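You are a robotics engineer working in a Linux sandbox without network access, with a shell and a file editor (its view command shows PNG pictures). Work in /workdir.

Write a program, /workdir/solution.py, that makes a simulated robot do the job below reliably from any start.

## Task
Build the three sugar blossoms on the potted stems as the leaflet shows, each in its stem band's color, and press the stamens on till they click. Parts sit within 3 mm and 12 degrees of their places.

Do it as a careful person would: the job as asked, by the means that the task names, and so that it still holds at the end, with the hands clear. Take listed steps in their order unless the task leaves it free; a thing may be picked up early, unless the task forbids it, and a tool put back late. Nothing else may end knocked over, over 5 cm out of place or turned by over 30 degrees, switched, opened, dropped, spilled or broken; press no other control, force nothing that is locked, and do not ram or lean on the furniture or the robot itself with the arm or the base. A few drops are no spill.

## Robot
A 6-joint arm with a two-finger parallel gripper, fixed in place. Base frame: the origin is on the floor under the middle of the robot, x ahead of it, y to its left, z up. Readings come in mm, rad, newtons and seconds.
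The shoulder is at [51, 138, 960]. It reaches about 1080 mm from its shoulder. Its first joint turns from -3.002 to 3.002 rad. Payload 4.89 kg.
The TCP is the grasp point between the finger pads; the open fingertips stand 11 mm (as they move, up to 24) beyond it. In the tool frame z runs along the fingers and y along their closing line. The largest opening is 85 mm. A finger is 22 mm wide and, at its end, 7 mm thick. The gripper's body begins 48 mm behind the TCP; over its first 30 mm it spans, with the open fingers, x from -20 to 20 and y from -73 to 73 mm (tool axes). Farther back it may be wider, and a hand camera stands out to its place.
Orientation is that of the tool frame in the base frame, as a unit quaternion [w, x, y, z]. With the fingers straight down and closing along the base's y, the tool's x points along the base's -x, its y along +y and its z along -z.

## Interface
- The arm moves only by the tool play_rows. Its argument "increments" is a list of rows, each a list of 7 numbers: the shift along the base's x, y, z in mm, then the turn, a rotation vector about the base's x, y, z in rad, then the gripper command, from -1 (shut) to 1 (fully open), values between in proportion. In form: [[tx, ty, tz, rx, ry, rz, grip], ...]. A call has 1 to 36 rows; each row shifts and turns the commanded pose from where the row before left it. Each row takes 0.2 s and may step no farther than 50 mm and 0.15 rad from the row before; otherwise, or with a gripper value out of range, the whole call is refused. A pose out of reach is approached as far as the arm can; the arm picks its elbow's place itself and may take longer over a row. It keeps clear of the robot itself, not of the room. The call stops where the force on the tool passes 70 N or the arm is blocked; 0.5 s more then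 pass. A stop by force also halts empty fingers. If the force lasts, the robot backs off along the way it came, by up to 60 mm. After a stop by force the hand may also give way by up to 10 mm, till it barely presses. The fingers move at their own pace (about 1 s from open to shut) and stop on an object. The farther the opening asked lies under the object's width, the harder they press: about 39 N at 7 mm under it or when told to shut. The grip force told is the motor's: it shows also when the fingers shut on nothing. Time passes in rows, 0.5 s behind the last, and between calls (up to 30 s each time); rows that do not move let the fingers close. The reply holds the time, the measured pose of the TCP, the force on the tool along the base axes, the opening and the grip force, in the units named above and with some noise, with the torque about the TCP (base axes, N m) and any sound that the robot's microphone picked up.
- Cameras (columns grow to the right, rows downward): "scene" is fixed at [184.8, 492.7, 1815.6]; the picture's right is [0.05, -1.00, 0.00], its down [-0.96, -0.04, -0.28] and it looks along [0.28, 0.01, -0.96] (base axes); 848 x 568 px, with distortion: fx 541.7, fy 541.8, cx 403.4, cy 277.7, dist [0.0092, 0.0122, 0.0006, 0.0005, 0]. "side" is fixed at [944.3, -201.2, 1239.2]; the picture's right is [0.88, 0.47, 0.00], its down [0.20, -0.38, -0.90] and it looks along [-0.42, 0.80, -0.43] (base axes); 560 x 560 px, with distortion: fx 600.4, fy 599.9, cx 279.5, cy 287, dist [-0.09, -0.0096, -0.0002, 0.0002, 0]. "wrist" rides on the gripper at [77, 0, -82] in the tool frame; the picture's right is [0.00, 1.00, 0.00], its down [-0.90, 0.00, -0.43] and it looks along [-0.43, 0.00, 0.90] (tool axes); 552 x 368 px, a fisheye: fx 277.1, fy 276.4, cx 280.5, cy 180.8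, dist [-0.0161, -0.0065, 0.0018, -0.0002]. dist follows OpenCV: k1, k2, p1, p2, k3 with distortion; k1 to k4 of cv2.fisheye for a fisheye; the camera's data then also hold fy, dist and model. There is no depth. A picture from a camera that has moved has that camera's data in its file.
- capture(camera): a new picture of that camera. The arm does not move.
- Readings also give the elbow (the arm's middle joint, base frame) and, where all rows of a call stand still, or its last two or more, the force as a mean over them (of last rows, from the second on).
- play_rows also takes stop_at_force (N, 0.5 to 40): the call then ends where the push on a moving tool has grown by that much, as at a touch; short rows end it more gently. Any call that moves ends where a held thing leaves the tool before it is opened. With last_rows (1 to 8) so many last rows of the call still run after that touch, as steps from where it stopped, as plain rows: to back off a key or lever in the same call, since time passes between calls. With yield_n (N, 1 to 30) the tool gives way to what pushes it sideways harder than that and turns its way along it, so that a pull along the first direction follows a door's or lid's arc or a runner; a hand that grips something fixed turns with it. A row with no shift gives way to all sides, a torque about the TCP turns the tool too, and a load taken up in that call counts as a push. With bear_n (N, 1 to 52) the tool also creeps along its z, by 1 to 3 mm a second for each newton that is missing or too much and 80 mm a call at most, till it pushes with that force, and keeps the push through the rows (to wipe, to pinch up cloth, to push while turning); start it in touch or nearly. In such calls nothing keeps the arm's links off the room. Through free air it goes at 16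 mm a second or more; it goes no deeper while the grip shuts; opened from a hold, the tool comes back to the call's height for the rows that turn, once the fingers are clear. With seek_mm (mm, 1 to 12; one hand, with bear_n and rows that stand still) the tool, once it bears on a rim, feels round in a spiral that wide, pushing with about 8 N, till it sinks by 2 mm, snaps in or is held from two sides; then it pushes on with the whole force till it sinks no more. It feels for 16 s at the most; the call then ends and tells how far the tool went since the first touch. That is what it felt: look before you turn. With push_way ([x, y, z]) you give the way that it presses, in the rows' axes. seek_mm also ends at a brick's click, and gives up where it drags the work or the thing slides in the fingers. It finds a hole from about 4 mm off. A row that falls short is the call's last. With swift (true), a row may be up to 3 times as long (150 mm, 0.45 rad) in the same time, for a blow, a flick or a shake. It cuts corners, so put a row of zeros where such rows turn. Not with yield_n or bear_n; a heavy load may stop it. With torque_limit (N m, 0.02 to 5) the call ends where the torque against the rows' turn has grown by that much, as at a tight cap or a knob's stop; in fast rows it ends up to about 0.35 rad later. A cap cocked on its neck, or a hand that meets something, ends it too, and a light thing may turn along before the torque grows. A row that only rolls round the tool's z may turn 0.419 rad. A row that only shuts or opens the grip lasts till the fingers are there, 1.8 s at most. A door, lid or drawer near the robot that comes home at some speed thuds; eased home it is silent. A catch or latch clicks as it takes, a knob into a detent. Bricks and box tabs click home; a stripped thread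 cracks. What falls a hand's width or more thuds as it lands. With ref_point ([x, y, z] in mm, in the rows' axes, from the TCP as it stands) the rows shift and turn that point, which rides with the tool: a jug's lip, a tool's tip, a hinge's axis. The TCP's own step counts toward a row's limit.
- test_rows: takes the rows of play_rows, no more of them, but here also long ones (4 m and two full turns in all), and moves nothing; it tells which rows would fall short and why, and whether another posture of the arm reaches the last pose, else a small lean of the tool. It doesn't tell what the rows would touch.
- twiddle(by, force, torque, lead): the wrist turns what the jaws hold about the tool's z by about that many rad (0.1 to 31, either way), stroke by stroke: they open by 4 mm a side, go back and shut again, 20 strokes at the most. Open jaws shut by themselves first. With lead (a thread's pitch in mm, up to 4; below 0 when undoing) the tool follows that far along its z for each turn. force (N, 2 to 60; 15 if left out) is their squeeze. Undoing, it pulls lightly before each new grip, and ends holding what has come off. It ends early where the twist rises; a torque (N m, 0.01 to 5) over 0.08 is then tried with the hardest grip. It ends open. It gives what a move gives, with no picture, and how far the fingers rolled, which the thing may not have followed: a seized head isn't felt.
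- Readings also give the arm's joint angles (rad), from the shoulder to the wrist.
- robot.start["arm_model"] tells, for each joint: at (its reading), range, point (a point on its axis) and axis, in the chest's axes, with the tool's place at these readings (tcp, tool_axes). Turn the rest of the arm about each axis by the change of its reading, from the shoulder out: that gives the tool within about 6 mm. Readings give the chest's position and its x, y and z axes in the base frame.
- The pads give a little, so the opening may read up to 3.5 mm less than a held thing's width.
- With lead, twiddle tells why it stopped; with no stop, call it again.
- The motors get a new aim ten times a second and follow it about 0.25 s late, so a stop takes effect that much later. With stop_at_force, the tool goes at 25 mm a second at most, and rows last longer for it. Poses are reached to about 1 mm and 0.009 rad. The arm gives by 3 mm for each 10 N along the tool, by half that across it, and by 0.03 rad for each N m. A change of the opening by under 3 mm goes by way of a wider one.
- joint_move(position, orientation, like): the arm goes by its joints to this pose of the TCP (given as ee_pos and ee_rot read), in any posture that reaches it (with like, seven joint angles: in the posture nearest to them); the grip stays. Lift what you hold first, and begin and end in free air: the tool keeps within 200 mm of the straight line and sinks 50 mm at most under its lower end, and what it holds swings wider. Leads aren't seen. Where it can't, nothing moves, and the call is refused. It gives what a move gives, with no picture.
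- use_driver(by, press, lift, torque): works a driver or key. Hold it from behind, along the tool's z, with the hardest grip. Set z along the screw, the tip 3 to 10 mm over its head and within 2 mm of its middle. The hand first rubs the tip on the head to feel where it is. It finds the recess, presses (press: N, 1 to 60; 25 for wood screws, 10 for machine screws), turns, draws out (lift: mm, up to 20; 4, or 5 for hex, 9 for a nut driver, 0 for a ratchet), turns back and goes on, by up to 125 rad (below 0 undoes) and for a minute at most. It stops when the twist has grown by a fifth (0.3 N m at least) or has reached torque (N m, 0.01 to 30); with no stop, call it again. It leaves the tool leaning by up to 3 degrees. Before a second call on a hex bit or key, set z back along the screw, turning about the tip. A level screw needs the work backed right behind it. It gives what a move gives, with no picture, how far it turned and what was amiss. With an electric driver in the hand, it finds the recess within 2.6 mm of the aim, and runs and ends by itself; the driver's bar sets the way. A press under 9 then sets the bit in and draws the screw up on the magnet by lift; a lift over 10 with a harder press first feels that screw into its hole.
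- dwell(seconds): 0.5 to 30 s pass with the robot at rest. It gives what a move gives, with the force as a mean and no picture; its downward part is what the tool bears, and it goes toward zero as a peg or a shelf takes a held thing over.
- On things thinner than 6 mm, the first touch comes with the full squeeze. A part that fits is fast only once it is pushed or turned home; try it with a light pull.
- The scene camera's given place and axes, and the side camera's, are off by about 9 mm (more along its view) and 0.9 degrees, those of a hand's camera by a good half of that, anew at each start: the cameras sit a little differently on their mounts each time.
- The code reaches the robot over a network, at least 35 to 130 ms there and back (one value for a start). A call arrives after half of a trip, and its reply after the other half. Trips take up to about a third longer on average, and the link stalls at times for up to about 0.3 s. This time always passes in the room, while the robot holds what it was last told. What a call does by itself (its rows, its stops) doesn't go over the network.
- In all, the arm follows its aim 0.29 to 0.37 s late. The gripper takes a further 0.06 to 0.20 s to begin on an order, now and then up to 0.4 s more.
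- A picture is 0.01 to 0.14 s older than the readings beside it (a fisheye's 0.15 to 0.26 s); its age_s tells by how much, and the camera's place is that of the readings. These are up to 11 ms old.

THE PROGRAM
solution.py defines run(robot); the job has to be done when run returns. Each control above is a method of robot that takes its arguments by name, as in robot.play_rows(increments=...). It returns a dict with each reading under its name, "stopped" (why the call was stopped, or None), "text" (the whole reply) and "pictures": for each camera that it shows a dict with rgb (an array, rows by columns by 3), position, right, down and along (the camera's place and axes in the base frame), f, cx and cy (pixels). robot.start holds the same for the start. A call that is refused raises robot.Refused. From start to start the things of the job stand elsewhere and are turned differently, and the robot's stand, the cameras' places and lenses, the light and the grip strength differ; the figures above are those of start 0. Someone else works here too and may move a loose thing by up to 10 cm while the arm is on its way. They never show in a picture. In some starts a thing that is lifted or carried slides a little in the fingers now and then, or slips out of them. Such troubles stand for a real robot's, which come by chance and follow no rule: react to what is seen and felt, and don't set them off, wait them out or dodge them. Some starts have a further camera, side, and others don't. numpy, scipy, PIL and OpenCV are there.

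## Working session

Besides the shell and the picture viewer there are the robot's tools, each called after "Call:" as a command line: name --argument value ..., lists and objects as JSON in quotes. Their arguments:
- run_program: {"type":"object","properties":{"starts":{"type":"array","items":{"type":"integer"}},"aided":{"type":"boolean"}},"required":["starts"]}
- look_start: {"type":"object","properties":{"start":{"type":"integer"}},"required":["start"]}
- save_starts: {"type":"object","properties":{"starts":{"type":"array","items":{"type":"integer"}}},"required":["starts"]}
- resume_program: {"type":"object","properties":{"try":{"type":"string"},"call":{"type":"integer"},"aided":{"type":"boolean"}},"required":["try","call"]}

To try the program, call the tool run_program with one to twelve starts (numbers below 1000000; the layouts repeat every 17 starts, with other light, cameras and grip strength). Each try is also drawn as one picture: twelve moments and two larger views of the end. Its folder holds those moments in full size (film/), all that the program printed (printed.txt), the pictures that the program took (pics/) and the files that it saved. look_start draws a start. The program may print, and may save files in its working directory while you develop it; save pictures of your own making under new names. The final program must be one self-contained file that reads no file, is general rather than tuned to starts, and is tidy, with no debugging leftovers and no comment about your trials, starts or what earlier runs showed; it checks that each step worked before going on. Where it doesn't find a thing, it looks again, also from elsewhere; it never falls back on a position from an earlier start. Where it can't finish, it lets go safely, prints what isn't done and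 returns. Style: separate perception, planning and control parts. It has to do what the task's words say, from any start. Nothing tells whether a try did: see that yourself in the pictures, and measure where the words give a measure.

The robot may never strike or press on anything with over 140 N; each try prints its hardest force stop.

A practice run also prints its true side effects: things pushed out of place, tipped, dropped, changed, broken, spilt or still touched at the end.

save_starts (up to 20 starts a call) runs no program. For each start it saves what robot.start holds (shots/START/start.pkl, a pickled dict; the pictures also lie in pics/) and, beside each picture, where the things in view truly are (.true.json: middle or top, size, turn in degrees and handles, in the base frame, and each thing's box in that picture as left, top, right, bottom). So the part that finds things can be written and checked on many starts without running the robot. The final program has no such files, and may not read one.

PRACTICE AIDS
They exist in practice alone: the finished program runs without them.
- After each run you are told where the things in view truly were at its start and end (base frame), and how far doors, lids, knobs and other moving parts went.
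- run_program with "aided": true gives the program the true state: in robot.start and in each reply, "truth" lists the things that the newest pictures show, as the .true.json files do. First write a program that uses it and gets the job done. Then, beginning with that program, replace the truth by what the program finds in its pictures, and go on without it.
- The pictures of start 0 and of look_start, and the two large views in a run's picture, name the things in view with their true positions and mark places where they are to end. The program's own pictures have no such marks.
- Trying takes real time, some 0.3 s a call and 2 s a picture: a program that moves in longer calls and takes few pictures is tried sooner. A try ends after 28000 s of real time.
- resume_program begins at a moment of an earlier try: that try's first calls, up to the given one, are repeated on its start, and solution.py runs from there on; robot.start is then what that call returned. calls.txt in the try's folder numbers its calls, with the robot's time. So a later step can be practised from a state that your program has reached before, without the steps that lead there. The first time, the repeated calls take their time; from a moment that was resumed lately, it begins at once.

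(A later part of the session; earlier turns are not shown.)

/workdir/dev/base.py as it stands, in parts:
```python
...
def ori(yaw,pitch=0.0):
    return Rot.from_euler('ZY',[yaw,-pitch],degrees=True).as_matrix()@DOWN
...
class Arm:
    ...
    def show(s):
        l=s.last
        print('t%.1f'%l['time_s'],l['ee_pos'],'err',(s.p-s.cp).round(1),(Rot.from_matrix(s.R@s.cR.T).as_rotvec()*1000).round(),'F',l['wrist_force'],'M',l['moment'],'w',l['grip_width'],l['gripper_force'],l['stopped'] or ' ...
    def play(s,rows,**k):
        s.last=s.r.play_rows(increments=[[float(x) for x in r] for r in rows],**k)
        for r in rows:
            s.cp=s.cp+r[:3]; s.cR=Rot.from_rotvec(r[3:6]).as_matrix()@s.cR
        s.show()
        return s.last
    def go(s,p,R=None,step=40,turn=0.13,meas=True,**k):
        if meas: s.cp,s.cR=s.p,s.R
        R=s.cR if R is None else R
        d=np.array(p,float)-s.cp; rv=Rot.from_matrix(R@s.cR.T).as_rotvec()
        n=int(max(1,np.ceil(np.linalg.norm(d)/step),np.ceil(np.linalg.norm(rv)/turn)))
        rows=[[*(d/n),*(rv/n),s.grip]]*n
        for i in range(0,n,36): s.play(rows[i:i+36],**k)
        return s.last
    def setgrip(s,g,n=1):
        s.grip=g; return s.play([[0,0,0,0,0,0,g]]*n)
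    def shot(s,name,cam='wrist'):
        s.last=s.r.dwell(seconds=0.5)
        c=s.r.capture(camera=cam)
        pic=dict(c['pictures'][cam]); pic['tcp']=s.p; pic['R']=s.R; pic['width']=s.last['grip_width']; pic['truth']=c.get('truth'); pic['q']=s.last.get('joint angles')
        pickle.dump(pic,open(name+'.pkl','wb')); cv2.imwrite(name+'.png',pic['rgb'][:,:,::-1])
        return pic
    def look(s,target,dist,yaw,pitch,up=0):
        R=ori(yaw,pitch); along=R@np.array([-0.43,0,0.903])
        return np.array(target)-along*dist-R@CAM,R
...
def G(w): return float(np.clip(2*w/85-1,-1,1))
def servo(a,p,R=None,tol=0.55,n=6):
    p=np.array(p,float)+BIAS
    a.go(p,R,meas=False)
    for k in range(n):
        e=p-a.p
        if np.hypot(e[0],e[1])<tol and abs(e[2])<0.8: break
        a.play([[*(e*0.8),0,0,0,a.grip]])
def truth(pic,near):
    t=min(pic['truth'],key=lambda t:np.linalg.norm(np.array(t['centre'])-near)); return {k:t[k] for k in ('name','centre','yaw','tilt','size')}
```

View /workdir/dev/m2.png

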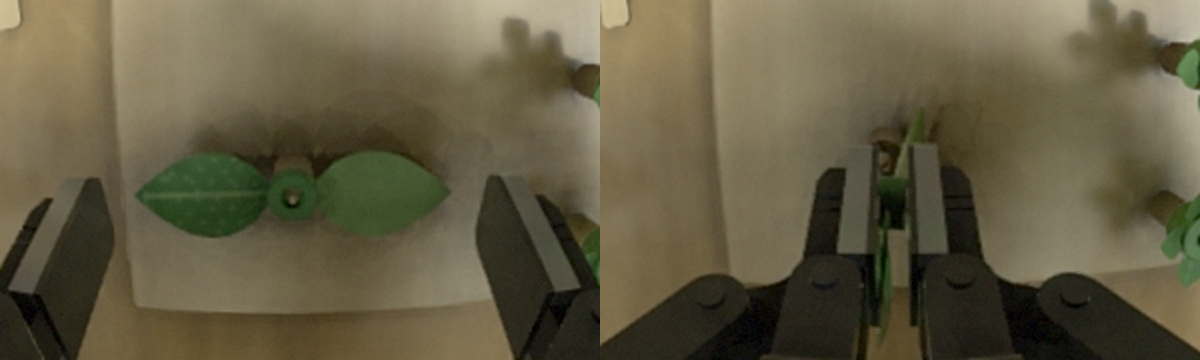

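```bash
cd /workdir; cat dev/base.py > solution.py; cat >> solution.py <<'E'
def run(robot):
    a=Arm(robot)
    a.go([600,450,1024],ori(45),meas=False)
    jobs=[('leaftip',[684,427,781],139,-20,85,69,8),('leaftip0',[753,369,781],139,0,85,69,8),('calyx',[613,379,787],49+18,20,38,21,17),('large',[321,802,789],46+18,20,70,50,12),('large2',[386,740,789],46,20,70,52,12),('small',[262,740,789],46-18,20,55,36,16),('small2',[327,678,789],46-18,0,55,36,18),('stamen',[715,290,783],49,20,24,6,20)]
    for n,P,yaw,pitch,op,g,ext in jobs:
        print('=====',n); P=np.array(P,float)
        a.grip=G(op); R=ori(yaw,pitch); T=P-R[:,2]*ext
        a.go([a.cp[0],a.cp[1],850],meas=False); a.go([T[0]*.95,T[1]*.95,1000],R,meas=False); a.go(T+[0,0,35],meas=False)
        servo(a,T,n=3)
        a.shot(n+'0')
        a.setgrip(G(g),5)
        print(truth(a.shot(n+'1'),P))
        a.play([[0,0,3,0,0,0,a.grip]]*5)
        a.play([[0,0,30,0,0,0,a.grip],[-30,-30,0,0,0,0,a.grip],[30,30,0,0,0,0,a.grip],[0,0,-20,0,0,0,a.grip]]); a.last=robot.dwell(seconds=5); a.show()
        print(truth(a.shot(n+'2'),P+[0,0,20]))
        servo(a,T+[0,0,8],n=3); a.play([[0,0,-1,0,0,0,a.grip]]*7,stop_at_force=4); a.setgrip(G(op),3); a.go(a.p+[0,0,40]); print(truth(a.shot(n+'3'),P))
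        a.go([a.cp[0]*.95,a.cp[1]*.95,1000],meas=False)
    # stamen on the middle stem, to learn the click
    BL,BR,TL=np.array([501,849,750.]),np.array([807,543,750.]),np.array([601,947,1017.])
    def L(u,v): return BL+u*(BR-BL)+v*(TL-BL)
    a.grip=1
    for k,(u,v,d,yaw,pi) in enumerate([(0.62,0.68,128,45,42),(0.87,0.68,128,45,42),(0.87,0.22,128,25,33)]):
        p,R=a.look(L(u,v),d,yaw,pi); q=p.copy(); q[:2]-=30; q[2]=max(q[2],1020)
        a.go(q,R); a.go(p+[-15,-15,10]); a.go(p,stop_at_force=6); a.shot('leaflet%d'%k); a.go(p+[-15,-15,10]); a.go(q)
E
sed -i 's/a.go(\[a.cp\[0\],a.cp\[1\],850\],meas=False); //' solution.py
```

```text
(no output)
```

Call:
run_program --starts '[0]' --aided true

```text
start 0: the program ran to its end; ended at 281 s after 214 calls; force stops 0; side effects: none; picture: runs/007_start0/film.png
truly, at the start (base frame, mm): potted stems middle [557.0, 562.0, 851.0], turned -114.0 degrees; leaf pair middle [684.0, 427.0, 778.0], turned -41.0 degrees; calyx middle [613.0, 379.0, 781.0], turned -41.0 degrees; large petal ring middle [321.0, 802.0, 782.0], turned -44.0 degrees; small petal ring middle [327.0, 678.0, 782.0], turned -44.0 degrees; leaf pair middle [753.0, 369.0, 778.0], turned -41.0 degrees; calyx middle [648.0, 350.0, 781.0], turned -41.0 degrees; large petal ring middle [386.0, 740.0, 782.0], turned -44.0 degrees; small petal ring middle [197.0, 802.0, 782.0], turned -44.0 degrees; leaf pair middle [821.0, 310.0, 778.0], turned -41.0 degrees; calyx middle [682.0, 321.0, 781.0], turned -41.0 degrees; large petal ring middle [256.0, 864.0, 782.0], turned -44.0 degrees; small petal ring middle [262.0, 740.0, 782.0], turned -44.0 degrees; stamen middle [715.0, 290.0, 784.0], turned 139.0 degrees; stamen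 middle [749.0, 261.0, 784.0], turned 139.0 degrees; stamen middle [783.0, 232.0, 784.0], turned 139.0 degrees
truly, at the end (base frame, mm): potted stems middle [557.0, 562.0, 851.0], turned -114.0 degrees; leaf pair middle [684.0, 428.0, 778.0], turned -40.0 degrees; calyx middle [613.0, 378.0, 781.0], turned -41.0 degrees; large petal ring middle [320.0, 802.0, 782.0], turned -44.0 degrees; small petal ring middle [327.0, 678.0, 782.0], turned -44.0 degrees; leaf pair middle [752.0, 370.0, 778.0], turned -40.0 degrees; calyx middle [648.0, 349.0, 781.0], turned -43.0 degrees; large petal ring middle [385.0, 741.0, 782.0], turned -43.0 degrees; small petal ring middle [196.0, 802.0, 782.0], turned -44.0 degrees; leaf pair middle [821.0, 311.0, 778.0], turned -41.0 degrees; calyx middle [682.0, 321.0, 781.0], turned -41.0 degrees; large petal ring middle [255.0, 864.0, 782.0], turned -44.0 degrees; small petal ring middle [262.0, 740.0, 782.0], turned -44.0 degrees; stamen middle [715.0, 290.0, 784.0], turned 147.0 degrees; stamen middle [749.0, 261.0, 784.0], turned 139.0 degrees; stamen middle [783.0, 232.0, 784.0], turned 139.0 degrees
changed by as much as was asked; the commanded pose now lies on the row's line, as far along as the tool got ["stopped in row 7: the force on the tool changed by as much as was asked; the commanded pose now lies on the row's line, as far along as the tool got"]
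t252.3 [709.6, 287.5, 808.5] err [ 0.6 -0.4  4.4] [-0. -2. -5.] F [0.6, 0.4, 0.1] M [-0.01, 0.01, 0.03] w 23.6 0.1  ['mean force: [0.07, -0.04, 0.07]']
t253.2 [709.4, 287.4, 849.3] err [-0.2 -0.1  0.8] [-1. -3. -0.] F [-0.2, 0.1, 0.7] M [0.02, -0.03, 0.03] w 23.6 0.1  
{'name': 'stamen', 'centre': [715.0, 290.0, 784.0], 'yaw': 147.0, 'tilt': 0, 'size': [13.0, 13.0, 18.0]}
t255.9 [674.9, 272.0, 1000.6] err [ 0.8 -1.1  0.6] [0. 0. 0.] F [-0.2, 0.4, -0.1] M [0.02, 0.01, 0.01] w 23.6 0.1  
t258.9 [724.1, 691.6, 1019.5] err [-0.3  0.  -0.5] [-2.  2.  1.] F [1.0, -0.5, -0.4] M [0.03, 0.01, 0.01] w 84.8 0.1  
t260.0 [738.7, 706.6, 982.4] err [-0.7  0.   1.2] [ 1. -2.  0.] F [0.6, -0.6, -0.2] M [-0.01, -0.03, 0.01] w 84.8 0.0  
t261.7 [753.7, 721.2, 970.4] err [-0.7 -0.4 -0.8] [0. 0. 0.] F [0.0, 0.6, -0.2] M [-0.01, 0.03, -0.03] w 84.8 0.1  
t263.8 [739.4, 706.6, 982.8] err [0.  0.  1.6] [ 2. -1.  0.] F [0.4, -0.1, 1.0] M [0.01, 0.03, 0.02] w 84.8 0.1  
t264.9 [724.1, 691.4, 1019.2] err [-0.3 -0.2 -0.8] [-1.  2.  0.] F [-0.4, 0.3, 0.6] M [-0.01, -0.01, 0.01] w 84.8 0.0  
t266.2 [801.8, 614.9, 1019.7] err [ 0.9 -0.2 -0.3] [1. 0. 2.] F [0.1, -0.8, -0.5] M [0.04, 0.01, 0.03] w 84.8 0.1  
t267.3 [815.7, 630.3, 981.9] err [-0.2  0.2  0.7] [0. 0. 0.] F [-0.6, 0.0, -0.1] M [0.02, 0.03, 0.0] w 84.8 0.1  
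t268.9 [830.8, 645.5, 969.3] err [-0.1  0.4 -1.9] [0. 0. 0.] F [0.3, 0.0, 0.7] M [0.05, -0.03, -0.01] w 84.8 0.0  
t271.0 [815.6, 629.6, 980.6] err [-0.3 -0.5 -0.6] [ 1. -2. -0.] F [0.9, -0.6, 0.0] M [0.01, 0.0, 0.01] w 84.8 0.0  
t272.1 [800.9, 615.2, 1020.6] err [0.  0.1 0.6] [-1.  2.  0.] F [-0.1, 0.2, 0.2] M [-0.01, 0.0, 0.01] w 84.8 0.0  
t273.4 [760.7, 574.7, 1020.6] err [1.4 0.3 0.6] [ 2. -5. -1.] F [-0.4, 0.4, 0.0] M [-0.01, -0.04, -0.04] w 84.8 0.1  
t275.1 [774.0, 587.2, 860.2] err [-0.3 -2.2  1.3] [-6.  1. -2.] F [0.0, 0.3, 0.1] M [-0.02, -0.03, -0.04] w 84.8 0.1  
t276.8 [788.2, 604.9, 848.4] err [-1.1  0.5 -0.5] [1. 0. 2.] F [-0.4, -0.7, 1.3] M [0.06, 0.01, 0.0] w 84.8 0.1  
t278.9 [773.6, 588.8, 858.9] err [-0.7 -0.6  0. ] [2. 0. 1.] F [-0.3, -0.5, 0.2] M [0.01, 0.0, 0.02] w 84.8 0.0  
t280.6 [760.4, 575.7, 1020.2] err [1.1 1.3 0.2] [-3. -1. -3.] F [-0.2, -0.1, 0.0] M [-0.01, 0.01, 0.01] w 84.8 0.0
```

```bash
cd /workdir; ls; ls runs/007_start0; cat runs/007_start0/printed.txt | head -150; cat dev/base.py
```

```text
dev
pics
runs
shots
solution.py
start0
calls.txt
calyx0.pkl
calyx0.png
calyx1.pkl
calyx1.png
calyx2.pkl
calyx2.png
calyx3.pkl
calyx3.png
film
film.png
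large0.pkl
large0.png
large1.pkl
large1.png
large2.pkl
large2.png
large20.pkl
large20.png
large21.pkl
large21.png
large22.pkl
large22.png
large23.pkl
large23.png
large3.pkl
large3.png
leaflet0.pkl
leaflet0.png
leaflet1.pkl
leaflet1.png
leaflet2.pkl
leaflet2.png
leaftip0.pkl
leaftip0.png
leaftip00.pkl
leaftip00.png
leaftip01.pkl
leaftip01.png
leaftip02.pkl
leaftip02.png
leaftip03.pkl
leaftip03.png
leaftip1.pkl
leaftip1.png
leaftip2.pkl
leaftip2.png
leaftip3.pkl
leaftip3.png
pics
printed.txt
small0.pkl
small0.png
small1.pkl
small1.png
small2.pkl
small2.png
small20.pkl
small20.png
small21.pkl
small21.png
small22.pkl
small22.png
small23.pkl
small23.png
small3.pkl
small3.png
solution.py
stamen0.pkl
stamen0.png
stamen1.pkl
stamen1.png
stamen2.pkl
stamen2.png
stamen3.pkl
stamen3.png
t3.1 [599.4, 448.8, 1024.1] err [-0.6 -1.2  0.1] [ 3. -3.  0.] F [-0.5, 0.4, -0.2] M [0.03, 0.0, -0.03] w 85.2 0.1  
===== leaftip
t7.3 [647.8, 407.4, 999.7] err [-0.   0.  -0.3] [-3.  5.  1.] F [-0.2, -0.3, -0.1] M [-0.02, -0.01, -0.01] w 85.2 0.1  
t9.0 [682.9, 428.8, 822.3] err [ 1.   0.  -1.2] [ 0.  1. -2.] F [0.2, 0.2, -0.2] M [0.03, -0.01, 0.01] w 85.2 0.1  
t9.9 [683.0, 429.8, 789.2] err [ 1.4  0.3 -0. ] [ 2.  0. -2.] F [-0.6, -0.2, -0.5] M [-0.03, 0.04, 0.0] w 85.2 0.0  
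t10.8 [681.9, 428.9, 789.2] err [ 1.4 -0.3 -0.1] [ 2.  0. -2.] F [-0.4, 0.2, -0.4] M [-0.05, 0.02, 0.03] w 85.2 0.1  
t11.7 [681.9, 429.9, 789.3] err [ 1.6  0.3 -0. ] [ 2.  0. -2.] F [-0.4, 0.7, 0.4] M [0.01, -0.03, -0.02] w 85.2 0.0  
t15.0 [681.9, 429.9, 789.6] err [1.6 0.3 0.3] [ 2.  0. -2.] F [-0.1, -0.6, 2.9] M [-0.03, 0.0, 0.04] w 73.8 18.6  ['mean force: [-0.14, -0.19, 1.53]']
{'name': 'leaf pair', 'centre': [685.0, 428.0, 778.0], 'yaw': -40.0, 'tilt': 1, 'size': [21.0, 74.0, 6.0]}
t17.9 [680.4, 429.8, 804.8] err [0.1 0.2 0.5] [ 2.  0. -2.] F [0.7, 0.6, 0.5] M [0.03, -0.02, 0.02] w 73.8 18.2  
t19.4 [680.8, 430.5, 814.3] err [ 0.5  0.9 -0. ] [ 2.  0. -2.] F [0.9, 0.5, -0.2] M [-0.01, -0.04, -0.01] w 73.8 18.9  
t25.0 [680.9, 430.4, 814.3] err [ 0.6  0.8 -0. ] [ 2.  0. -2.] F [0.0, 0.8, -0.2] M [0.01, -0.01, 0.03] w 73.8 18.9  ['mean force: [-0.05, 0.09, 0.01]']
{'name': 'leaf pair', 'centre': [684.0, 428.0, 803.0], 'yaw': -40.0, 'tilt': 1, 'size': [21.0, 74.0, 6.0]}
t27.2 [681.6, 430.0, 797.4] err [-0.   0.5  0.2] [ 2.  0. -2.] F [0.3, 0.1, 0.8] M [0.01, 0.01, 0.0] w 73.8 18.6  
t29.3 [681.5, 430.3, 790.4] err [-0.1  0.8  0.2] [ 2.  0. -2.] F [-0.9, 0.6, 0.5] M [0.02, -0.01, -0.05] w 73.8 18.6  
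t31.0 [681.6, 430.2, 790.4] err [-0.   0.7  0.2] [ 2.  0. -2.] F [-1.1, -0.8, -0.3] M [0.0, -0.02, -0.03] w 85.1 0.1  ['mean force: [0.01, -0.04, 0.05]']
t32.0 [682.3, 429.3, 831.2] err [ 0.7 -0.9  0.8] [0. 0. 0.] F [-0.6, -0.9, -0.2] M [0.01, 0.0, -0.01] w 85.1 0.1  
{'name': 'leaf pair', 'centre': [684.0, 428.0, 778.0], 'yaw': -40.0, 'tilt': 0, 'size': [21.0, 74.0, 6.0]}
t35.1 [646.5, 409.0, 1000.7] err [-1.   0.3  0.7] [0. 0. 0.] F [0.6, 0.1, -0.6] M [0.0, -0.02, 0.04] w 85.1 0.0  
===== leaftip0
t36.4 [716.2, 349.5, 999.8] err [ 0.9 -1.1 -0.2] [-3. -3.  2.] F [0.5, 0.4, -0.5] M [0.03, 0.01, 0.0] w 85.1 0.0  
t38.1 [755.1, 368.6, 824.0] err [ 2.1 -0.4  0. ] [-5. -2.  2.] F [-0.7, 0.3, -0.2] M [0.0, -0.01, 0.02] w 85.1 0.1  
t39.1 [754.1, 368.7, 788.3] err [ 1.4 -1.  -1.4] [-3. -3.  2.] F [0.4, 0.1, 0.4] M [0.0, 0.02, 0.01] w 85.1 0.0  
t40.0 [752.1, 369.6, 790.5] err [ 0.5 -0.8 -0.4] [-4. -5.  2.] F [-0.2, 0.4, 0.2] M [0.02, 0.0, 0.0] w 85.1 0.0  
t40.9 [753.0, 369.5, 789.3] err [ 1. -1. -1.] [-4. -5.  2.] F [-0.1, -0.1, 0.0] M [-0.01, 0.01, 0.02] w 85.1 0.0  
t44.4 [753.0, 369.6, 789.7] err [ 1.  -0.9 -0.6] [-4. -5.  2.] F [0.5, -0.4, 0.7] M [-0.02, -0.01, 0.05] w 74.1 18.8  ['mean force: [-0.1, -0.11, 0.19]']
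{'name': 'leaf pair', 'centre': [753.0, 370.0, 778.0], 'yaw': -41.0, 'tilt': 1, 'size': [21.0, 74.0, 6.0]}
t47.3 [752.8, 370.7, 804.3] err [ 0.8  0.2 -1. ] [-4. -5.  2.] F [0.2, -0.3, 0.3] M [0.02, -0.01, -0.01] w 74.1 18.7  
t48.8 [751.1, 370.3, 814.1] err [-0.9 -0.2 -1.2] [-4.  1.  2.] F [0.3, -0.7, 0.4] M [0.0, -0.05, 0.02] w 74.1 18.0  
t54.4 [751.2, 370.4, 814.3] err [-0.8 -0.1 -1. ] [-3. -1.  2.] F [0.7, -0.5, 0.7] M [-0.01, 0.01, -0.01] w 74.1 18.6  ['mean force: [0.09, 0.01, -0.07]']
{'name': 'leaf pair', 'centre': [751.0, 370.0, 803.0], 'yaw': -41.0, 'tilt': 1, 'size': [21.0, 74.0, 6.0]}
t56.5 [751.3, 369.3, 797.5] err [-1.4 -0.4 -0.2] [-3. -1.  2.] F [0.2, -0.1, 0.5] M [0.02, -0.06, 0.01] w 74.1 17.9  
t57.4 [753.4, 369.4, 797.5] err [-0.4 -0.6 -0.4] [-3. -1.  2.] F [-0.4, 0.4, 0.4] M [-0.04, 0.0, -0.01] w 74.1 18.3  
t58.3 [753.3, 369.4, 797.4] err [ 0.1 -0.8 -0.7] [-3. -1.  2.] F [0.4, -0.7, -0.9] M [0.0, 0.01, -0.01] w 74.1 18.6  
t59.2 [752.2, 369.4, 797.5] err [-0.5 -1.  -0.9] [-3. -1.  2.] F [0.8, 0.0, -0.2] M [0.02, 0.03, 0.01] w 74.1 18.2  
t61.3 [752.4, 370.0, 790.8] err [-0.3 -0.4 -0.6] [-3. -1.  2.] F [0.1, -0.2, 0.3] M [-0.05, 0.0, -0.01] w 74.1 18.1  
t62.8 [752.3, 370.0, 790.8] err [-0.4 -0.4 -0.6] [-3. -1.  2.] F [0.0, 0.2, 0.1] M [0.0, 0.01, 0.02] w 85.1 0.0  ['mean force: [-0.11, 0.05, -0.25]']
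t63.7 [753.1, 368.7, 831.0] err [ 0.8 -1.3  0.2] [0. 0. 0.] F [0.3, -0.5, -0.4] M [0.04, 0.02, -0.04] w 85.1 0.1  
{'name': 'leaf pair', 'centre': [753.0, 370.0, 778.0], 'yaw': -41.0, 'tilt': 0, 'size': [21.0, 74.0, 6.0]}
t66.6 [715.0, 350.0, 999.5] err [ 0.3 -1.5 -0.5] [-1. -2.  0.] F [0.1, 0.2, -0.3] M [-0.01, 0.02, 0.03] w 85.1 0.0  
===== calyx
t69.5 [581.5, 354.6, 1000.5] err [ 1.3 -0.4  0.5] [1. 2. 1.] F [0.5, 0.6, -0.1] M [0.04, 0.01, 0.0] w 37.8 0.0  
t71.2 [610.2, 372.9, 840.0] err [-0.5 -0.7  2. ] [-2.  0.  1.] F [0.2, -0.1, -0.5] M [0.03, 0.01, 0.01] w 37.8 0.0  
t72.0 [611.1, 374.8, 804.8] err [0.7 0.5 1.1] [ 0. -1.  4.] F [0.2, 0.1, 0.0] M [0.0, 0.02, 0.03] w 37.8 0.1  
t72.9 [610.5, 374.7, 803.6] err [0.6 0.8 0.8] [ 0. -0.  1.] F [-0.2, -0.1, 0.5] M [-0.01, -0.02, 0.0] w 37.8 0.1  
t76.2 [610.6, 374.7, 803.9] err [0.7 0.8 1.1] [ 0. -0.  1.] F [-0.5, 0.0, -0.3] M [0.0, 0.01, -0.02] w 26.5 22.8  ['mean force: [0.33, -0.06, 0.17]']
{'name': 'calyx', 'centre': [612.0, 380.0, 781.0], 'yaw': -41.0, 'tilt': 2, 'size': [28.0, 26.0, 12.0]}
t79.3 [610.6, 373.6, 818.5] err [ 0.7 -0.3  0.7] [ 0. -0.  1.] F [0.4, 0.2, -0.9] M [-0.01, 0.01, -0.02] w 26.5 23.0  
t80.8 [611.2, 374.8, 828.2] err [1.3 0.9 0.4] [ 0. -0.  1.] F [-0.1, -0.3, 0.0] M [-0.02, -0.02, 0.01] w 26.5 22.4  
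t86.4 [611.1, 374.9, 827.9] err [1.2 1.  0.1] [-1.  1.  4.] F [-0.6, 0.2, 0.0] M [-0.03, -0.02, -0.01] w 26.5 22.9  ['mean force: [-0.15, 0.04, -0.06]']
{'name': 'calyx', 'centre': [613.0, 380.0, 805.0], 'yaw': -41.0, 'tilt': 2, 'size': [28.0, 26.0, 12.0]}
t88.5 [612.1, 374.9, 813.0] err [1.7 0.6 1.3] [ 0. -0.  1.] F [-1.0, 0.0, -0.5] M [-0.03, 0.04, -0.01] w 25.8 22.7  
t89.4 [609.7, 373.7, 811.7] err [ 0.6 -0.2  1. ] [ 0. -0.  1.] F [0.0, -0.2, 0.3] M [-0.01, 0.02, -0.01] w 25.8 22.6  
t90.3 [611.0, 374.8, 811.9] err [1.4 0.5 1.2] [ 0. -0.  1.] F [1.2, 1.2, -0.5] M [0.03, -0.01, 0.01] w 25.8 22.6  
t91.2 [609.9, 373.8, 811.8] err [ 0.7 -0.2  1.3] [ 0. -1.  4.] F [-0.2, 0.1, 0.3] M [-0.02, 0.01, 0.0] w 25.8 22.9  
t93.3 [611.2, 372.9, 804.2] err [ 2.  -1.1  0.7] [ 0. -0.  1.] F [-0.1, 1.2, 0.1] M [0.02, 0.0, 0.0] w 25.8 22.5  
t95.0 [611.1, 372.8, 803.8] err [ 1.9 -1.2  0.3] [ 0. -0.  1.] F [-0.9, 0.1, 0.1] M [-0.05, 0.0, 0.01] w 38.5 0.0  ['mean force: [0.08, 0.53, 0.08]']
t95.8 [610.9, 371.5, 842.7] err [-0.2 -1.3 -1.1] [ 1. -2. -0.] F [1.0, 0.8, 0.1] M [0.02, -0.02, 0.03] w 38.5 0.0  
{'name': 'calyx', 'centre': [613.0, 378.0, 781.0], 'yaw': -41.0, 'tilt': 0, 'size': [28.0, 26.0, 12.0]}
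t98.8 [579.1, 356.2, 1001.0] err [-1.4  2.   1. ] [ 1. -2. -0.] F [-0.7, -1.1, -0.3] M [0.01, 0.02, -0.02] w 38.5 0.0  
===== large
t102.0 [301.4, 758.4, 1000.7] err [-1.8  0.   0.7] [-2.  1.  5.] F [-0.4, -0.2, -0.2] M [0.01, -0.02, -0.04] w 70.8 0.1  
t103.8 [318.6, 798.2, 835.8] err [-0.6 -0.1  0.5] [-1.  3. -5.] F [-0.6, 0.1, -0.1] M [0.02, 0.01, -0.01] w 70.8 0.1  
t104.6 [317.8, 798.7, 800.5] err [-1.1 -0.3 -0.5] [ 0.  1. -4.] F [1.0, 0.4, -0.2] M [-0.01, -0.02, 0.0] w 70.8 0.0  
t105.5 [319.0, 799.3, 800.9] err [-0.8  0.1 -0.5] [ 0.  1. -4.] F [-0.4, 0.2, -0.5] M [0.03, 0.01, 0.0] w 70.8 0.1  
t108.8 [319.0, 799.3, 801.1] err [-0.8  0.1 -0.3] [ 0.  1. -4.] F [-0.7, -0.1, -0.3] M [0.01, 0.0, -0.07] w 54.8 18.2  ['mean force: [0.12, -0.13, 0.18]']
{'name': 'large petal ring', 'centre': [320.0, 803.0, 782.0], 'yaw': -44.0, 'tilt': 0, 'size': [58.0, 55.0, 14.0]}
t111.7 [318.9, 800.1, 816.2] err [-0.9  0.9 -0.2] [ 0.  1. -4.] F [-0.2, 0.0, 0.3] M [-0.02, 0.0, 0.01] w 54.8 18.5  
t113.2 [319.8, 801.7, 825.2] err [ 0.   2.5 -1.2] [ 0.  1. -4.] F [-0.4, -0.2, 0.6] M [-0.03, 0.03, 0.0] w 54.8 18.3  
t118.8 [319.8, 801.7, 825.3] err [ 0.   2.5 -1.1] [ 0.  1. -4.] F [-0.6, -0.1, 0.2] M [0.01, 0.01, -0.03] w 54.8 18.3  ['mean force: [-0.08, 0.09, -0.06]']
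{'name': 'large petal ring', 'centre': [321.0, 805.0, 806.0], 'yaw': -44.0, 'tilt': 0, 'size': [58.0, 55.0, 14.0]}
t120.9 [319.0, 800.6, 808.5] err [ 0.1  1.6 -0.5] [ 0.  1. -4.] F [0.9, 1.0, 0.4] M [0.04, 0.02, -0.01] w 54.8 18.1  
t121.8 [318.9, 799.6, 808.3] err [ 0.1  1.9 -1.1] [ 0.  1. -4.] F [0.6, 0.5, -0.1] M [-0.01, 0.0, -0.02] w 54.8 18.6  
t122.7 [318.9, 798.4, 809.7] err [ 0.1  1.2 -0.3] [ 0.  1. -4.] F [-0.1, -1.2, -0.8] M [0.02, 0.02, 0.0] w 54.8 18.5  
t123.6 [318.8, 798.4, 809.6] err [0.  0.7 0.2] [ 0.  1. -4.] F [0.7, -0.3, -0.2] M [0.0, -0.05, -0.01] w 54.8 18.8  
t125.7 [318.7, 798.6, 801.2] err [-0.1  0.9 -1.2] [ 0.  1. -4.] F [-0.3, -0.9, 0.5] M [0.0, -0.02, 0.01] w 54.8 18.2  
t127.4 [318.7, 798.6, 801.2] err [-0.1  0.9 -1.2] [ 0.  1. -4.] F [1.2, -0.5, 0.2] M [-0.03, -0.02, -0.01] w 70.1 0.0  ['mean force: [0.01, -0.01, 0.14]']
t128.4 [317.2, 798.1, 840.4] err [-1.5 -0.5 -0.8] [0. 0. 0.] F [0.4, -0.6, 0.4] M [0.01, 0.02, 0.0] w 70.1 0.1  
{'name': 'large petal ring', 'centre': [320.0, 802.0, 782.0], 'yaw': -44.0, 'tilt': 0, 'size': [58.0, 55.0, 14.0]}
t131.3 [300.7, 756.7, 1000.4] err [-2.1 -2.   0.4] [0. 0. 0.] F [0.0, -0.8, -0.2] M [0.01, 0.02, -0.05] w 70.1 0.0  
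===== large2
t132.8 [363.8, 699.9, 1000.9] err [-0.2 -0.3  0.9] [ 3. -1.  1.] F [-0.3, -1.3, 0.1] M [0.0, 0.02, 0.01] w 70.1 0.0  
t134.4 [382.3, 736.4, 837.8] err [-0.8 -0.6  2.5] [-1. -3.  0.] F [0.2, -0.1, 0.2] M [0.02, 0.0, 0.0] w 70.1 0.0  
t135.3 [381.4, 737.4, 803.4] err [-1.4 -0.3  2.4] [-1. -3.  0.] F [0.0, 0.3, 0.1] M [0.01, 0.0, -0.02] w 70.1 0.1  
t136.2 [382.4, 737.8, 801.7] err [-1.6 -0.2  2.6] [-1. -3.  0.] F [0.1, -0.8, -0.2] M [-0.01, -0.02, 0.02] w 70.1 0.1  
t139.5 [382.3, 737.7, 801.8] err [-1.7 -0.3  2.7] [ 0. -5.  0.] F [-0.1, 1.1, 2.8] M [0.01, -0.02, 0.03] w 57.5 22.3  ['mean force: [0.04, 0.15, 1.38]']
{'name': 'large petal ring', 'centre': [385.0, 741.0, 782.0], 'yaw': -43.0, 'tilt': 0, 'size': [58.0, 55.0, 14.0]}
t142.4 [383.1, 737.9, 815.8] err [-0.9 -0.1  1.7] [-0. -2. -2.] F [0.6, -1.0, 0.0] M [-0.02, -0.01, 0.03] w 57.5 22.4  
t143.9 [385.3, 737.9, 827.2] err [ 1.3 -0.1  3.1] [ 0. -5. -2.] F [0.0, -0.5, -0.1] M [-0.01, 0.01, -0.02] w 57.5 22.8  
t149.5 [385.3, 738.1, 827.3] err [1.3 0.1 3.2] [-0. -2. -2.] F [0.6, -0.2, -0.5] M [0.0, 0.01, -0.01] w 57.5 22.3  ['mean force: [0.0, 0.0, -0.09]']
{'name': 'large petal ring', 'centre': [388.0, 741.0, 807.0], 'yaw': -43.0, 'tilt': 0, 'size': [58.0, 55.0, 14.0]}
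t151.7 [383.0, 738.0, 812.3] err [0.2 0.3 3.3] [-1. -3.  0.] F [0.1, 1.1, -0.7] M [0.02, -0.01, -0.02] w 57.5 22.2  
t152.6 [383.1, 737.8, 808.9] err [0.4 0.3 2.5] [-1. -3.  0.] F [-0.1, 0.5, -0.6] M [0.0, -0.02, 0.02] w 57.5 22.2  
t154.6 [382.1, 737.7, 801.8] err [-0.6  0.2  2.4] [-1. -3.  0.] F [0.3, 1.4, 0.3] M [0.02, 0.0, -0.01] w 57.5 22.5  
t156.3 [382.1, 737.7, 800.7] err [-0.6  0.2  1.3] [-1. -3.  0.] F [-0.6, -0.2, -0.9] M [0.02, 0.0, 0.03] w 70.2 0.0  ['mean force: [-0.17, -0.05, 0.22]']
t157.2 [383.0, 738.1, 841.9] err [0.9 0.4 1.2] [0. 0. 0.] F [0.4, 0.3, -0.2] M [0.0, 0.02, -0.02] w 70.2 0.0  
{'name': 'large petal ring', 'centre': [385.0, 741.0, 782.0], 'yaw': -43.0, 'tilt': 0, 'size': [58.0, 55.0, 14.0]}
t160.3 [361.8, 698.5, 1000.4] err [-1.2 -2.3  0.4] [0. 0. 0.] F [-0.5, -0.3, -0.7] M [-0.04, -0.02, 0.01] w 70.2 0.0  
===== small
t161.6 [244.5, 698.8, 998.7] err [ 0.2 -1.8 -1.3] [ 5. -4.  2.] F [0.1, 0.8, -0.7] M [0.03, -0.01, 0.0] w 55.0 0.1  
t163.3 [255.9, 739.7, 839.2] err [-1.3  2.3  0.2] [-0. -1.  4.] F [0.3, -0.8, 0.1] M [-0.01, -0.02, 0.02] w 55.0 0.1  
t164.2 [256.0, 740.1, 806.0] err [-0.9  2.   1.2] [ 2. -1.  4.] F [0.1, -0.3, -0.6] M [0.03, -0.04, 0.0] w 55.0 0.1  
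t165.1 [257.0, 738.0, 803.8] err [-0.5  1.5  0. ] [ 4. -0.  4.] F [-0.4, 0.0, 0.1] M [-0.01, 0.01, 0.01] w 55.0 0.0  
t166.0 [257.2, 738.0, 805.0] err [-0.2  1.4  0.5] [ 2. -1.  4.] F [-0.9, 0.3, 1.6] M [0.02, -0.01, 0.0] w 55.0 0.0  
t169.3 [257.2, 738.0, 805.0] err [-0.2  1.4  0.5] [ 2. -1.  4.] F [0.1, -0.3, 0.4] M [-0.02, 0.03, 0.01] w 40.4 18.6  ['mean force: [-0.11, 0.12, 0.0]']
{'name': 'small petal ring', 'centre': [261.0, 741.0, 782.0], 'yaw': -44.0, 'tilt': 1, 'size': [43.0, 41.0, 14.0]}
t172.2 [257.0, 736.8, 819.9] err [-0.4  0.2  0.4] [ 2. -1.  4.] F [0.2, 1.2, -0.4] M [0.0, 0.03, 0.03] w 40.4 18.6  
t173.7 [257.4, 737.4, 827.2] err [-0.   0.8 -2.3] [ 2. -3.  4.] F [0.5, 1.0, 0.4] M [0.0, 0.0, -0.03] w 40.4 19.1  
t179.3 [257.4, 737.5, 827.6] err [-0.   0.9 -1.9] [ 2. -1.  4.] F [0.2, 0.0, 0.7] M [0.04, 0.01, -0.02] w 40.4 18.6  ['mean force: [0.16, -0.07, -0.06]']
{'name': 'small petal ring', 'centre': [262.0, 740.0, 805.0], 'yaw': -44.0, 'tilt': 1, 'size': [43.0, 41.0, 14.0]}
t181.4 [257.5, 738.7, 811.6] err [ 0.6  0.6 -1.2] [ 2. -3.  4.] F [0.1, -0.4, 0.2] M [-0.02, 0.0, 0.02] w 40.4 18.9  
t182.3 [256.4, 738.8, 813.4] err [ 0.1  1.2 -0.3] [ 2. -1.  4.] F [-0.2, -0.3, 0.7] M [-0.03, -0.01, 0.0] w 40.4 18.3  
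t183.2 [256.5, 737.4, 812.8] err [-0.2  0.3 -0.4] [ 2. -1.  4.] F [-0.9, -0.3, 0.2] M [0.0, 0.01, -0.02] w 40.4 18.3  
t184.1 [256.5, 737.5, 812.7] err [-0.5 -0.1 -0.5] [ 2. -1.  4.] F [-0.1, -0.2, -0.1] M [0.0, -0.01, 0.01] w 40.4 18.9  
t186.2 [257.4, 737.6, 806.8] err [ 0.4 -0.   0.6] [ 2. -1.  4.] F [-0.5, -0.3, -0.3] M [0.03, 0.03, 0.0] w 40.4 18.2  
t187.8 [257.4, 737.6, 806.8] err [ 0.4 -0.   0.6] [ 2. -1.  4.] F [-0.4, 0.1, 0.2] M [0.01, -0.02, 0.05] w 55.0 0.1  ['mean force: [-0.11, 0.19, -0.06]']
t188.8 [255.7, 737.9, 846.7] err [-1.7  0.3 -0.1] [2. 0. 0.] F [-0.4, -0.9, 0.1] M [0.02, -0.01, -0.01] w 55.0 0.1  
{'name': 'small petal ring', 'centre': [262.0, 740.0, 782.0], 'yaw': -44.0, 'tilt': 0, 'size': [43.0, 41.0, 14.0]}
t191.4 [242.4, 700.4, 998.6] err [-2.1 -0.3 -1.4] [2. 0. 0.] F [0.2, 0.0, -0.1] M [0.02, 0.01, -0.01] w 55.0 0.0  
===== small2
t192.8 [309.7, 643.6, 998.8] err [-1.  -0.5 -1.2] [3. 3. 0.] F [-0.1, -1.6, -0.4] M [0.02, 0.01, 0.01] w 55.0 0.1  
t194.4 [326.7, 679.2, 841.9] err [-0.3  1.2 -0.1] [-1.  4.  0.] F [0.0, 0.6, 0.2] M [0.01, -0.02, 0.01] w 55.0 0.1  
t195.3 [327.0, 678.1, 806.7] err [ 0.3 -0.6 -1. ] [-1.  4.  0.] F [-0.2, 0.1, 0.7] M [-0.02, 0.0, -0.02] w 55.0 0.0  
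t196.2 [326.8, 678.9, 808.0] err [ 0.4 -0.2 -0.6] [-1.  4.  0.] F [0.3, 0.0, 0.4] M [0.01, 0.01, 0.02] w 55.0 0.1  
t199.5 [326.8, 678.9, 808.1] err [ 0.4 -0.2 -0.5] [-1.  4.  0.] F [0.1, 0.1, -0.2] M [0.0, 0.02, 0.0] w 40.6 18.9  ['mean force: [0.08, -0.16, 0.16]']
{'name': 'small petal ring', 'centre': [327.0, 679.0, 782.0], 'yaw': -44.0, 'tilt': 1, 'size': [43.0, 41.0, 14.0]}
t202.4 [325.8, 679.1, 823.2] err [-0.6 -0.  -0.4] [-0.  2.  0.] F [0.6, -0.6, -0.9] M [-0.02, 0.03, 0.0] w 40.6 18.4  
t203.9 [325.1, 678.0, 832.9] err [-1.3 -1.1 -0.7] [-1.  4.  0.] F [-0.5, -0.5, -0.5] M [0.0, 0.0, -0.01] w 40.6 18.8  
t209.5 [325.1, 678.0, 833.1] err [-1.3 -1.1 -0.5] [-1.  4.  0.] F [0.1, 0.8, 0.0] M [0.01, -0.02, -0.03] w 40.6 19.0  ['mean force: [-0.07, 0.13, 0.05]']
{'name': 'small petal ring', 'centre': [325.0, 678.0, 807.0], 'yaw': -44.0, 'tilt': 1, 'size': [43.0, 41.0, 14.0]}
t211.6 [326.2, 678.4, 814.9] err [-0.5 -0.3 -0.8] [-1.  4.  0.] F [-0.6, -0.4, -1.0] M [-0.02, 0.0, -0.01] w 40.6 18.6  
t212.5 [327.0, 678.2, 816.1] err [-0.1 -0.7 -0.3] [-1.  4.  0.] F [-0.8, -0.4, -0.2] M [0.01, -0.02, 0.0] w 40.6 19.0  
t213.4 [326.8, 679.5, 815.8] err [-0.   0.2 -0.3] [-1.  4.  0.] F [-0.3, 0.0, -0.2] M [0.01, -0.04, 0.0] w 40.6 19.4  
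t214.3 [326.8, 678.4, 816.1] err [ 0.1 -0.2  0.1] [-0.  2.  0.] F [0.5, -0.1, -1.0] M [-0.01, 0.0, 0.05] w 40.6 19.0  
t216.4 [326.4, 678.5, 808.5] err [-0.3 -0.1 -0.5] [-1.  4.  0.] F [0.9, -0.3, 0.2] M [-0.03, 0.03, 0.0] w 40.6 18.9  
t218.1 [326.6, 679.6, 808.6] err [-0.1  1.  -0.4] [-1.  4.  0.] F [-0.6, -0.7, -0.1] M [0.02, 0.02, -0.01] w 54.5 0.2  ['mean force: [-0.08, -0.02, -0.05]']
t219.0 [326.4, 678.5, 848.3] err [-0.2 -1.1 -0.3] [ 2. -1. -0.] F [0.1, 0.1, 0.1] M [0.01, 0.01, -0.01] w 54.5 0.0  
{'name': 'small petal ring', 'centre': [327.0, 678.0, 782.0], 'yaw': -44.0, 'tilt': 0, 'size': [43.0, 41.0, 14.0]}
t221.7 [309.5, 643.8, 999.8] err [-0.8 -1.8 -0.2] [ 2. -1. -0.] F [0.6, 0.2, 0.1] M [-0.01, 0.0, 0.02] w 54.5 0.2  
===== stamen
t225.2 [676.7, 267.6, 998.9] err [ 1.7 -3.  -1.1] [ 1. -1. -5.] F [-0.9, 0.0, 0.4] M [0.05, -0.02, 0.03] w 23.9 0.1  
t226.9 [710.7, 284.0, 837.7] err [ 0.2 -0.8  0.9] [-0. -2. -5.] F [-0.1, -1.3, 0.1] M [-0.02, 0.0, 0.0] w 23.9 0.0  
t227.8 [709.7, 283.8, 803.8] err [-0.5 -1.7  1.3] [-0. -2. -5.] F [0.2, -0.3, -0.4] M [-0.01, -0.01, -0.02] w 23.9 0.0  
t228.7 [710.9, 285.0, 802.7] err [ 0.3 -1.9  1.2] [-0. -2. -5.] F [0.3, -0.3, 0.1] M [-0.02, 0.0, 0.01] w 23.9 0.1  
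t229.6 [711.0, 286.2, 801.9] err [ 1.  -1.1  0.5] [-0. -2. -5.] F [0.2, 0.0, 0.5] M [0.04, 0.01, 0.02] w 23.9 0.1  
t230.5 [710.0, 285.2, 801.9] err [ 0.6 -1.5  0. ] [-0. -2. -5.] F [0.1, 0.1, -0.7] M [-0.01, -0.02, -0.01] w 23.9 0.2  
t233.8 [709.9, 285.0, 802.6] err [ 0.5 -1.7  0.7] [ 0. -4. -6.] F [0.5, -0.2, 2.2] M [0.01, -0.01, -0.02] w 12.6 30.3  ['mean force: [-0.01, -0.04, 1.54]']
{'name': 'stamen', 'centre': [715.0, 291.0, 784.0], 'yaw': 140.0, 'tilt': 0, 'size': [13.0, 13.0, 18.0]}
t236.7 [709.4, 286.1, 817.2] err [-0.  -0.6  0.3] [-0. -2. -5.] F [0.3, -0.1, 0.9] M [-0.01, 0.0, 0.01] w 12.6 30.4  
t238.2 [711.4, 283.8, 826.0] err [ 2.  -2.9 -0.9] [-0. -2. -5.] F [0.3, -0.1, 0.2] M [-0.02, 0.0, 0.01] w 12.6 29.9  
import numpy as np, cv2, pickle, time
from scipy.spatial.transform import Rotation as Rot
DOWN=np.diag([-1.,1,-1])
CAM=np.array([77.,0,-82])
SKIP=('time_s','ee_pos','ee_rot','wrist_force','moment','grip_width','gripper_force','joint angles','elbow','chest position','chest axes',"joints allow a turn about the tool's z of")
def ori(yaw,pitch=0.0):
    return Rot.from_euler('ZY',[yaw,-pitch],degrees=True).as_matrix()@DOWN
def quat(q): return Rot.from_quat([q[1],q[2],q[3],q[0]]).as_matrix()
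class Arm:
    def __init__(s,robot):
        s.r=robot; s.last=robot.start; s.grip=1.0 if robot.start['grip_width']>80 else -1; s.cp=s.p; s.cR=s.R
    @property
    def p(s): return np.array(s.last['ee_pos'],float)
    @property
    def R(s): return quat(s.last['ee_rot'])
    def show(s):
        l=s.last
        print('t%.1f'%l['time_s'],l['ee_pos'],'err',(s.p-s.cp).round(1),(Rot.from_matrix(s.R@s.cR.T).as_rotvec()*1000).round(),'F',l['wrist_force'],'M',l['moment'],'w',l['grip_width'],l['gripper_force'],l['stopped'] or '',[x for x in l['text'].split('\n') if x.split(':')[0] not in SKIP] or '')
    def play(s,rows,**k):
        s.last=s.r.play_rows(increments=[[float(x) for x in r] for r in rows],**k)
        for r in rows:
            s.cp=s.cp+r[:3]; s.cR=Rot.from_rotvec(r[3:6]).as_matrix()@s.cR
        s.show()
        return s.last
    def go(s,p,R=None,step=40,turn=0.13,meas=True,**k):
        if meas: s.cp,s.cR=s.p,s.R
        R=s.cR if R is None else R
        d=np.array(p,float)-s.cp; rv=Rot.from_matrix(R@s.cR.T).as_rotvec()
        n=int(max(1,np.ceil(np.linalg.norm(d)/step),np.ceil(np.linalg.norm(rv)/turn)))
        rows=[[*(d/n),*(rv/n),s.grip]]*n
        for i in range(0,n,36): s.play(rows[i:i+36],**k)
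        return s.last
    def setgrip(s,g,n=1):
        s.grip=g; return s.play([[0,0,0,0,0,0,g]]*n)
    def shot(s,name,cam='wrist'):
        s.last=s.r.dwell(seconds=0.5)
        c=s.r.capture(camera=cam)
        pic=dict(c['pictures'][cam]); pic['tcp']=s.p; pic['R']=s.R; pic['width']=s.last['grip_width']; pic['truth']=c.get('truth'); pic['q']=s.last.get('joint angles')
        pickle.dump(pic,open(name+'.pkl','wb')); cv2.imwrite(name+'.png',pic['rgb'][:,:,::-1])
        return pic
    def look(s,target,dist,yaw,pitch,up=0):
        R=ori(yaw,pitch); along=R@np.array([-0.43,0,0.903])
        return np.array(target)-along*dist-R@CAM,R
BIAS=np.array([-0.31,0.67,0.73])
def G(w): return float(np.clip(2*w/85-1,-1,1))
def servo(a,p,R=None,tol=0.55,n=6):
    p=np.array(p,float)+BIAS
    a.go(p,R,meas=False)
    for k in range(n):
        e=p-a.p
        if np.hypot(e[0],e[1])<tol and abs(e[2])<0.8: break
        a.play([[*(e*0.8),0,0,0,a.grip]])
def truth(pic,near):
    t=min(pic['truth'],key=lambda t:np.linalg.norm(np.array(t['centre'])-near)); return {k:t[k] for k in ('name','centre','yaw','tilt','size')}
```

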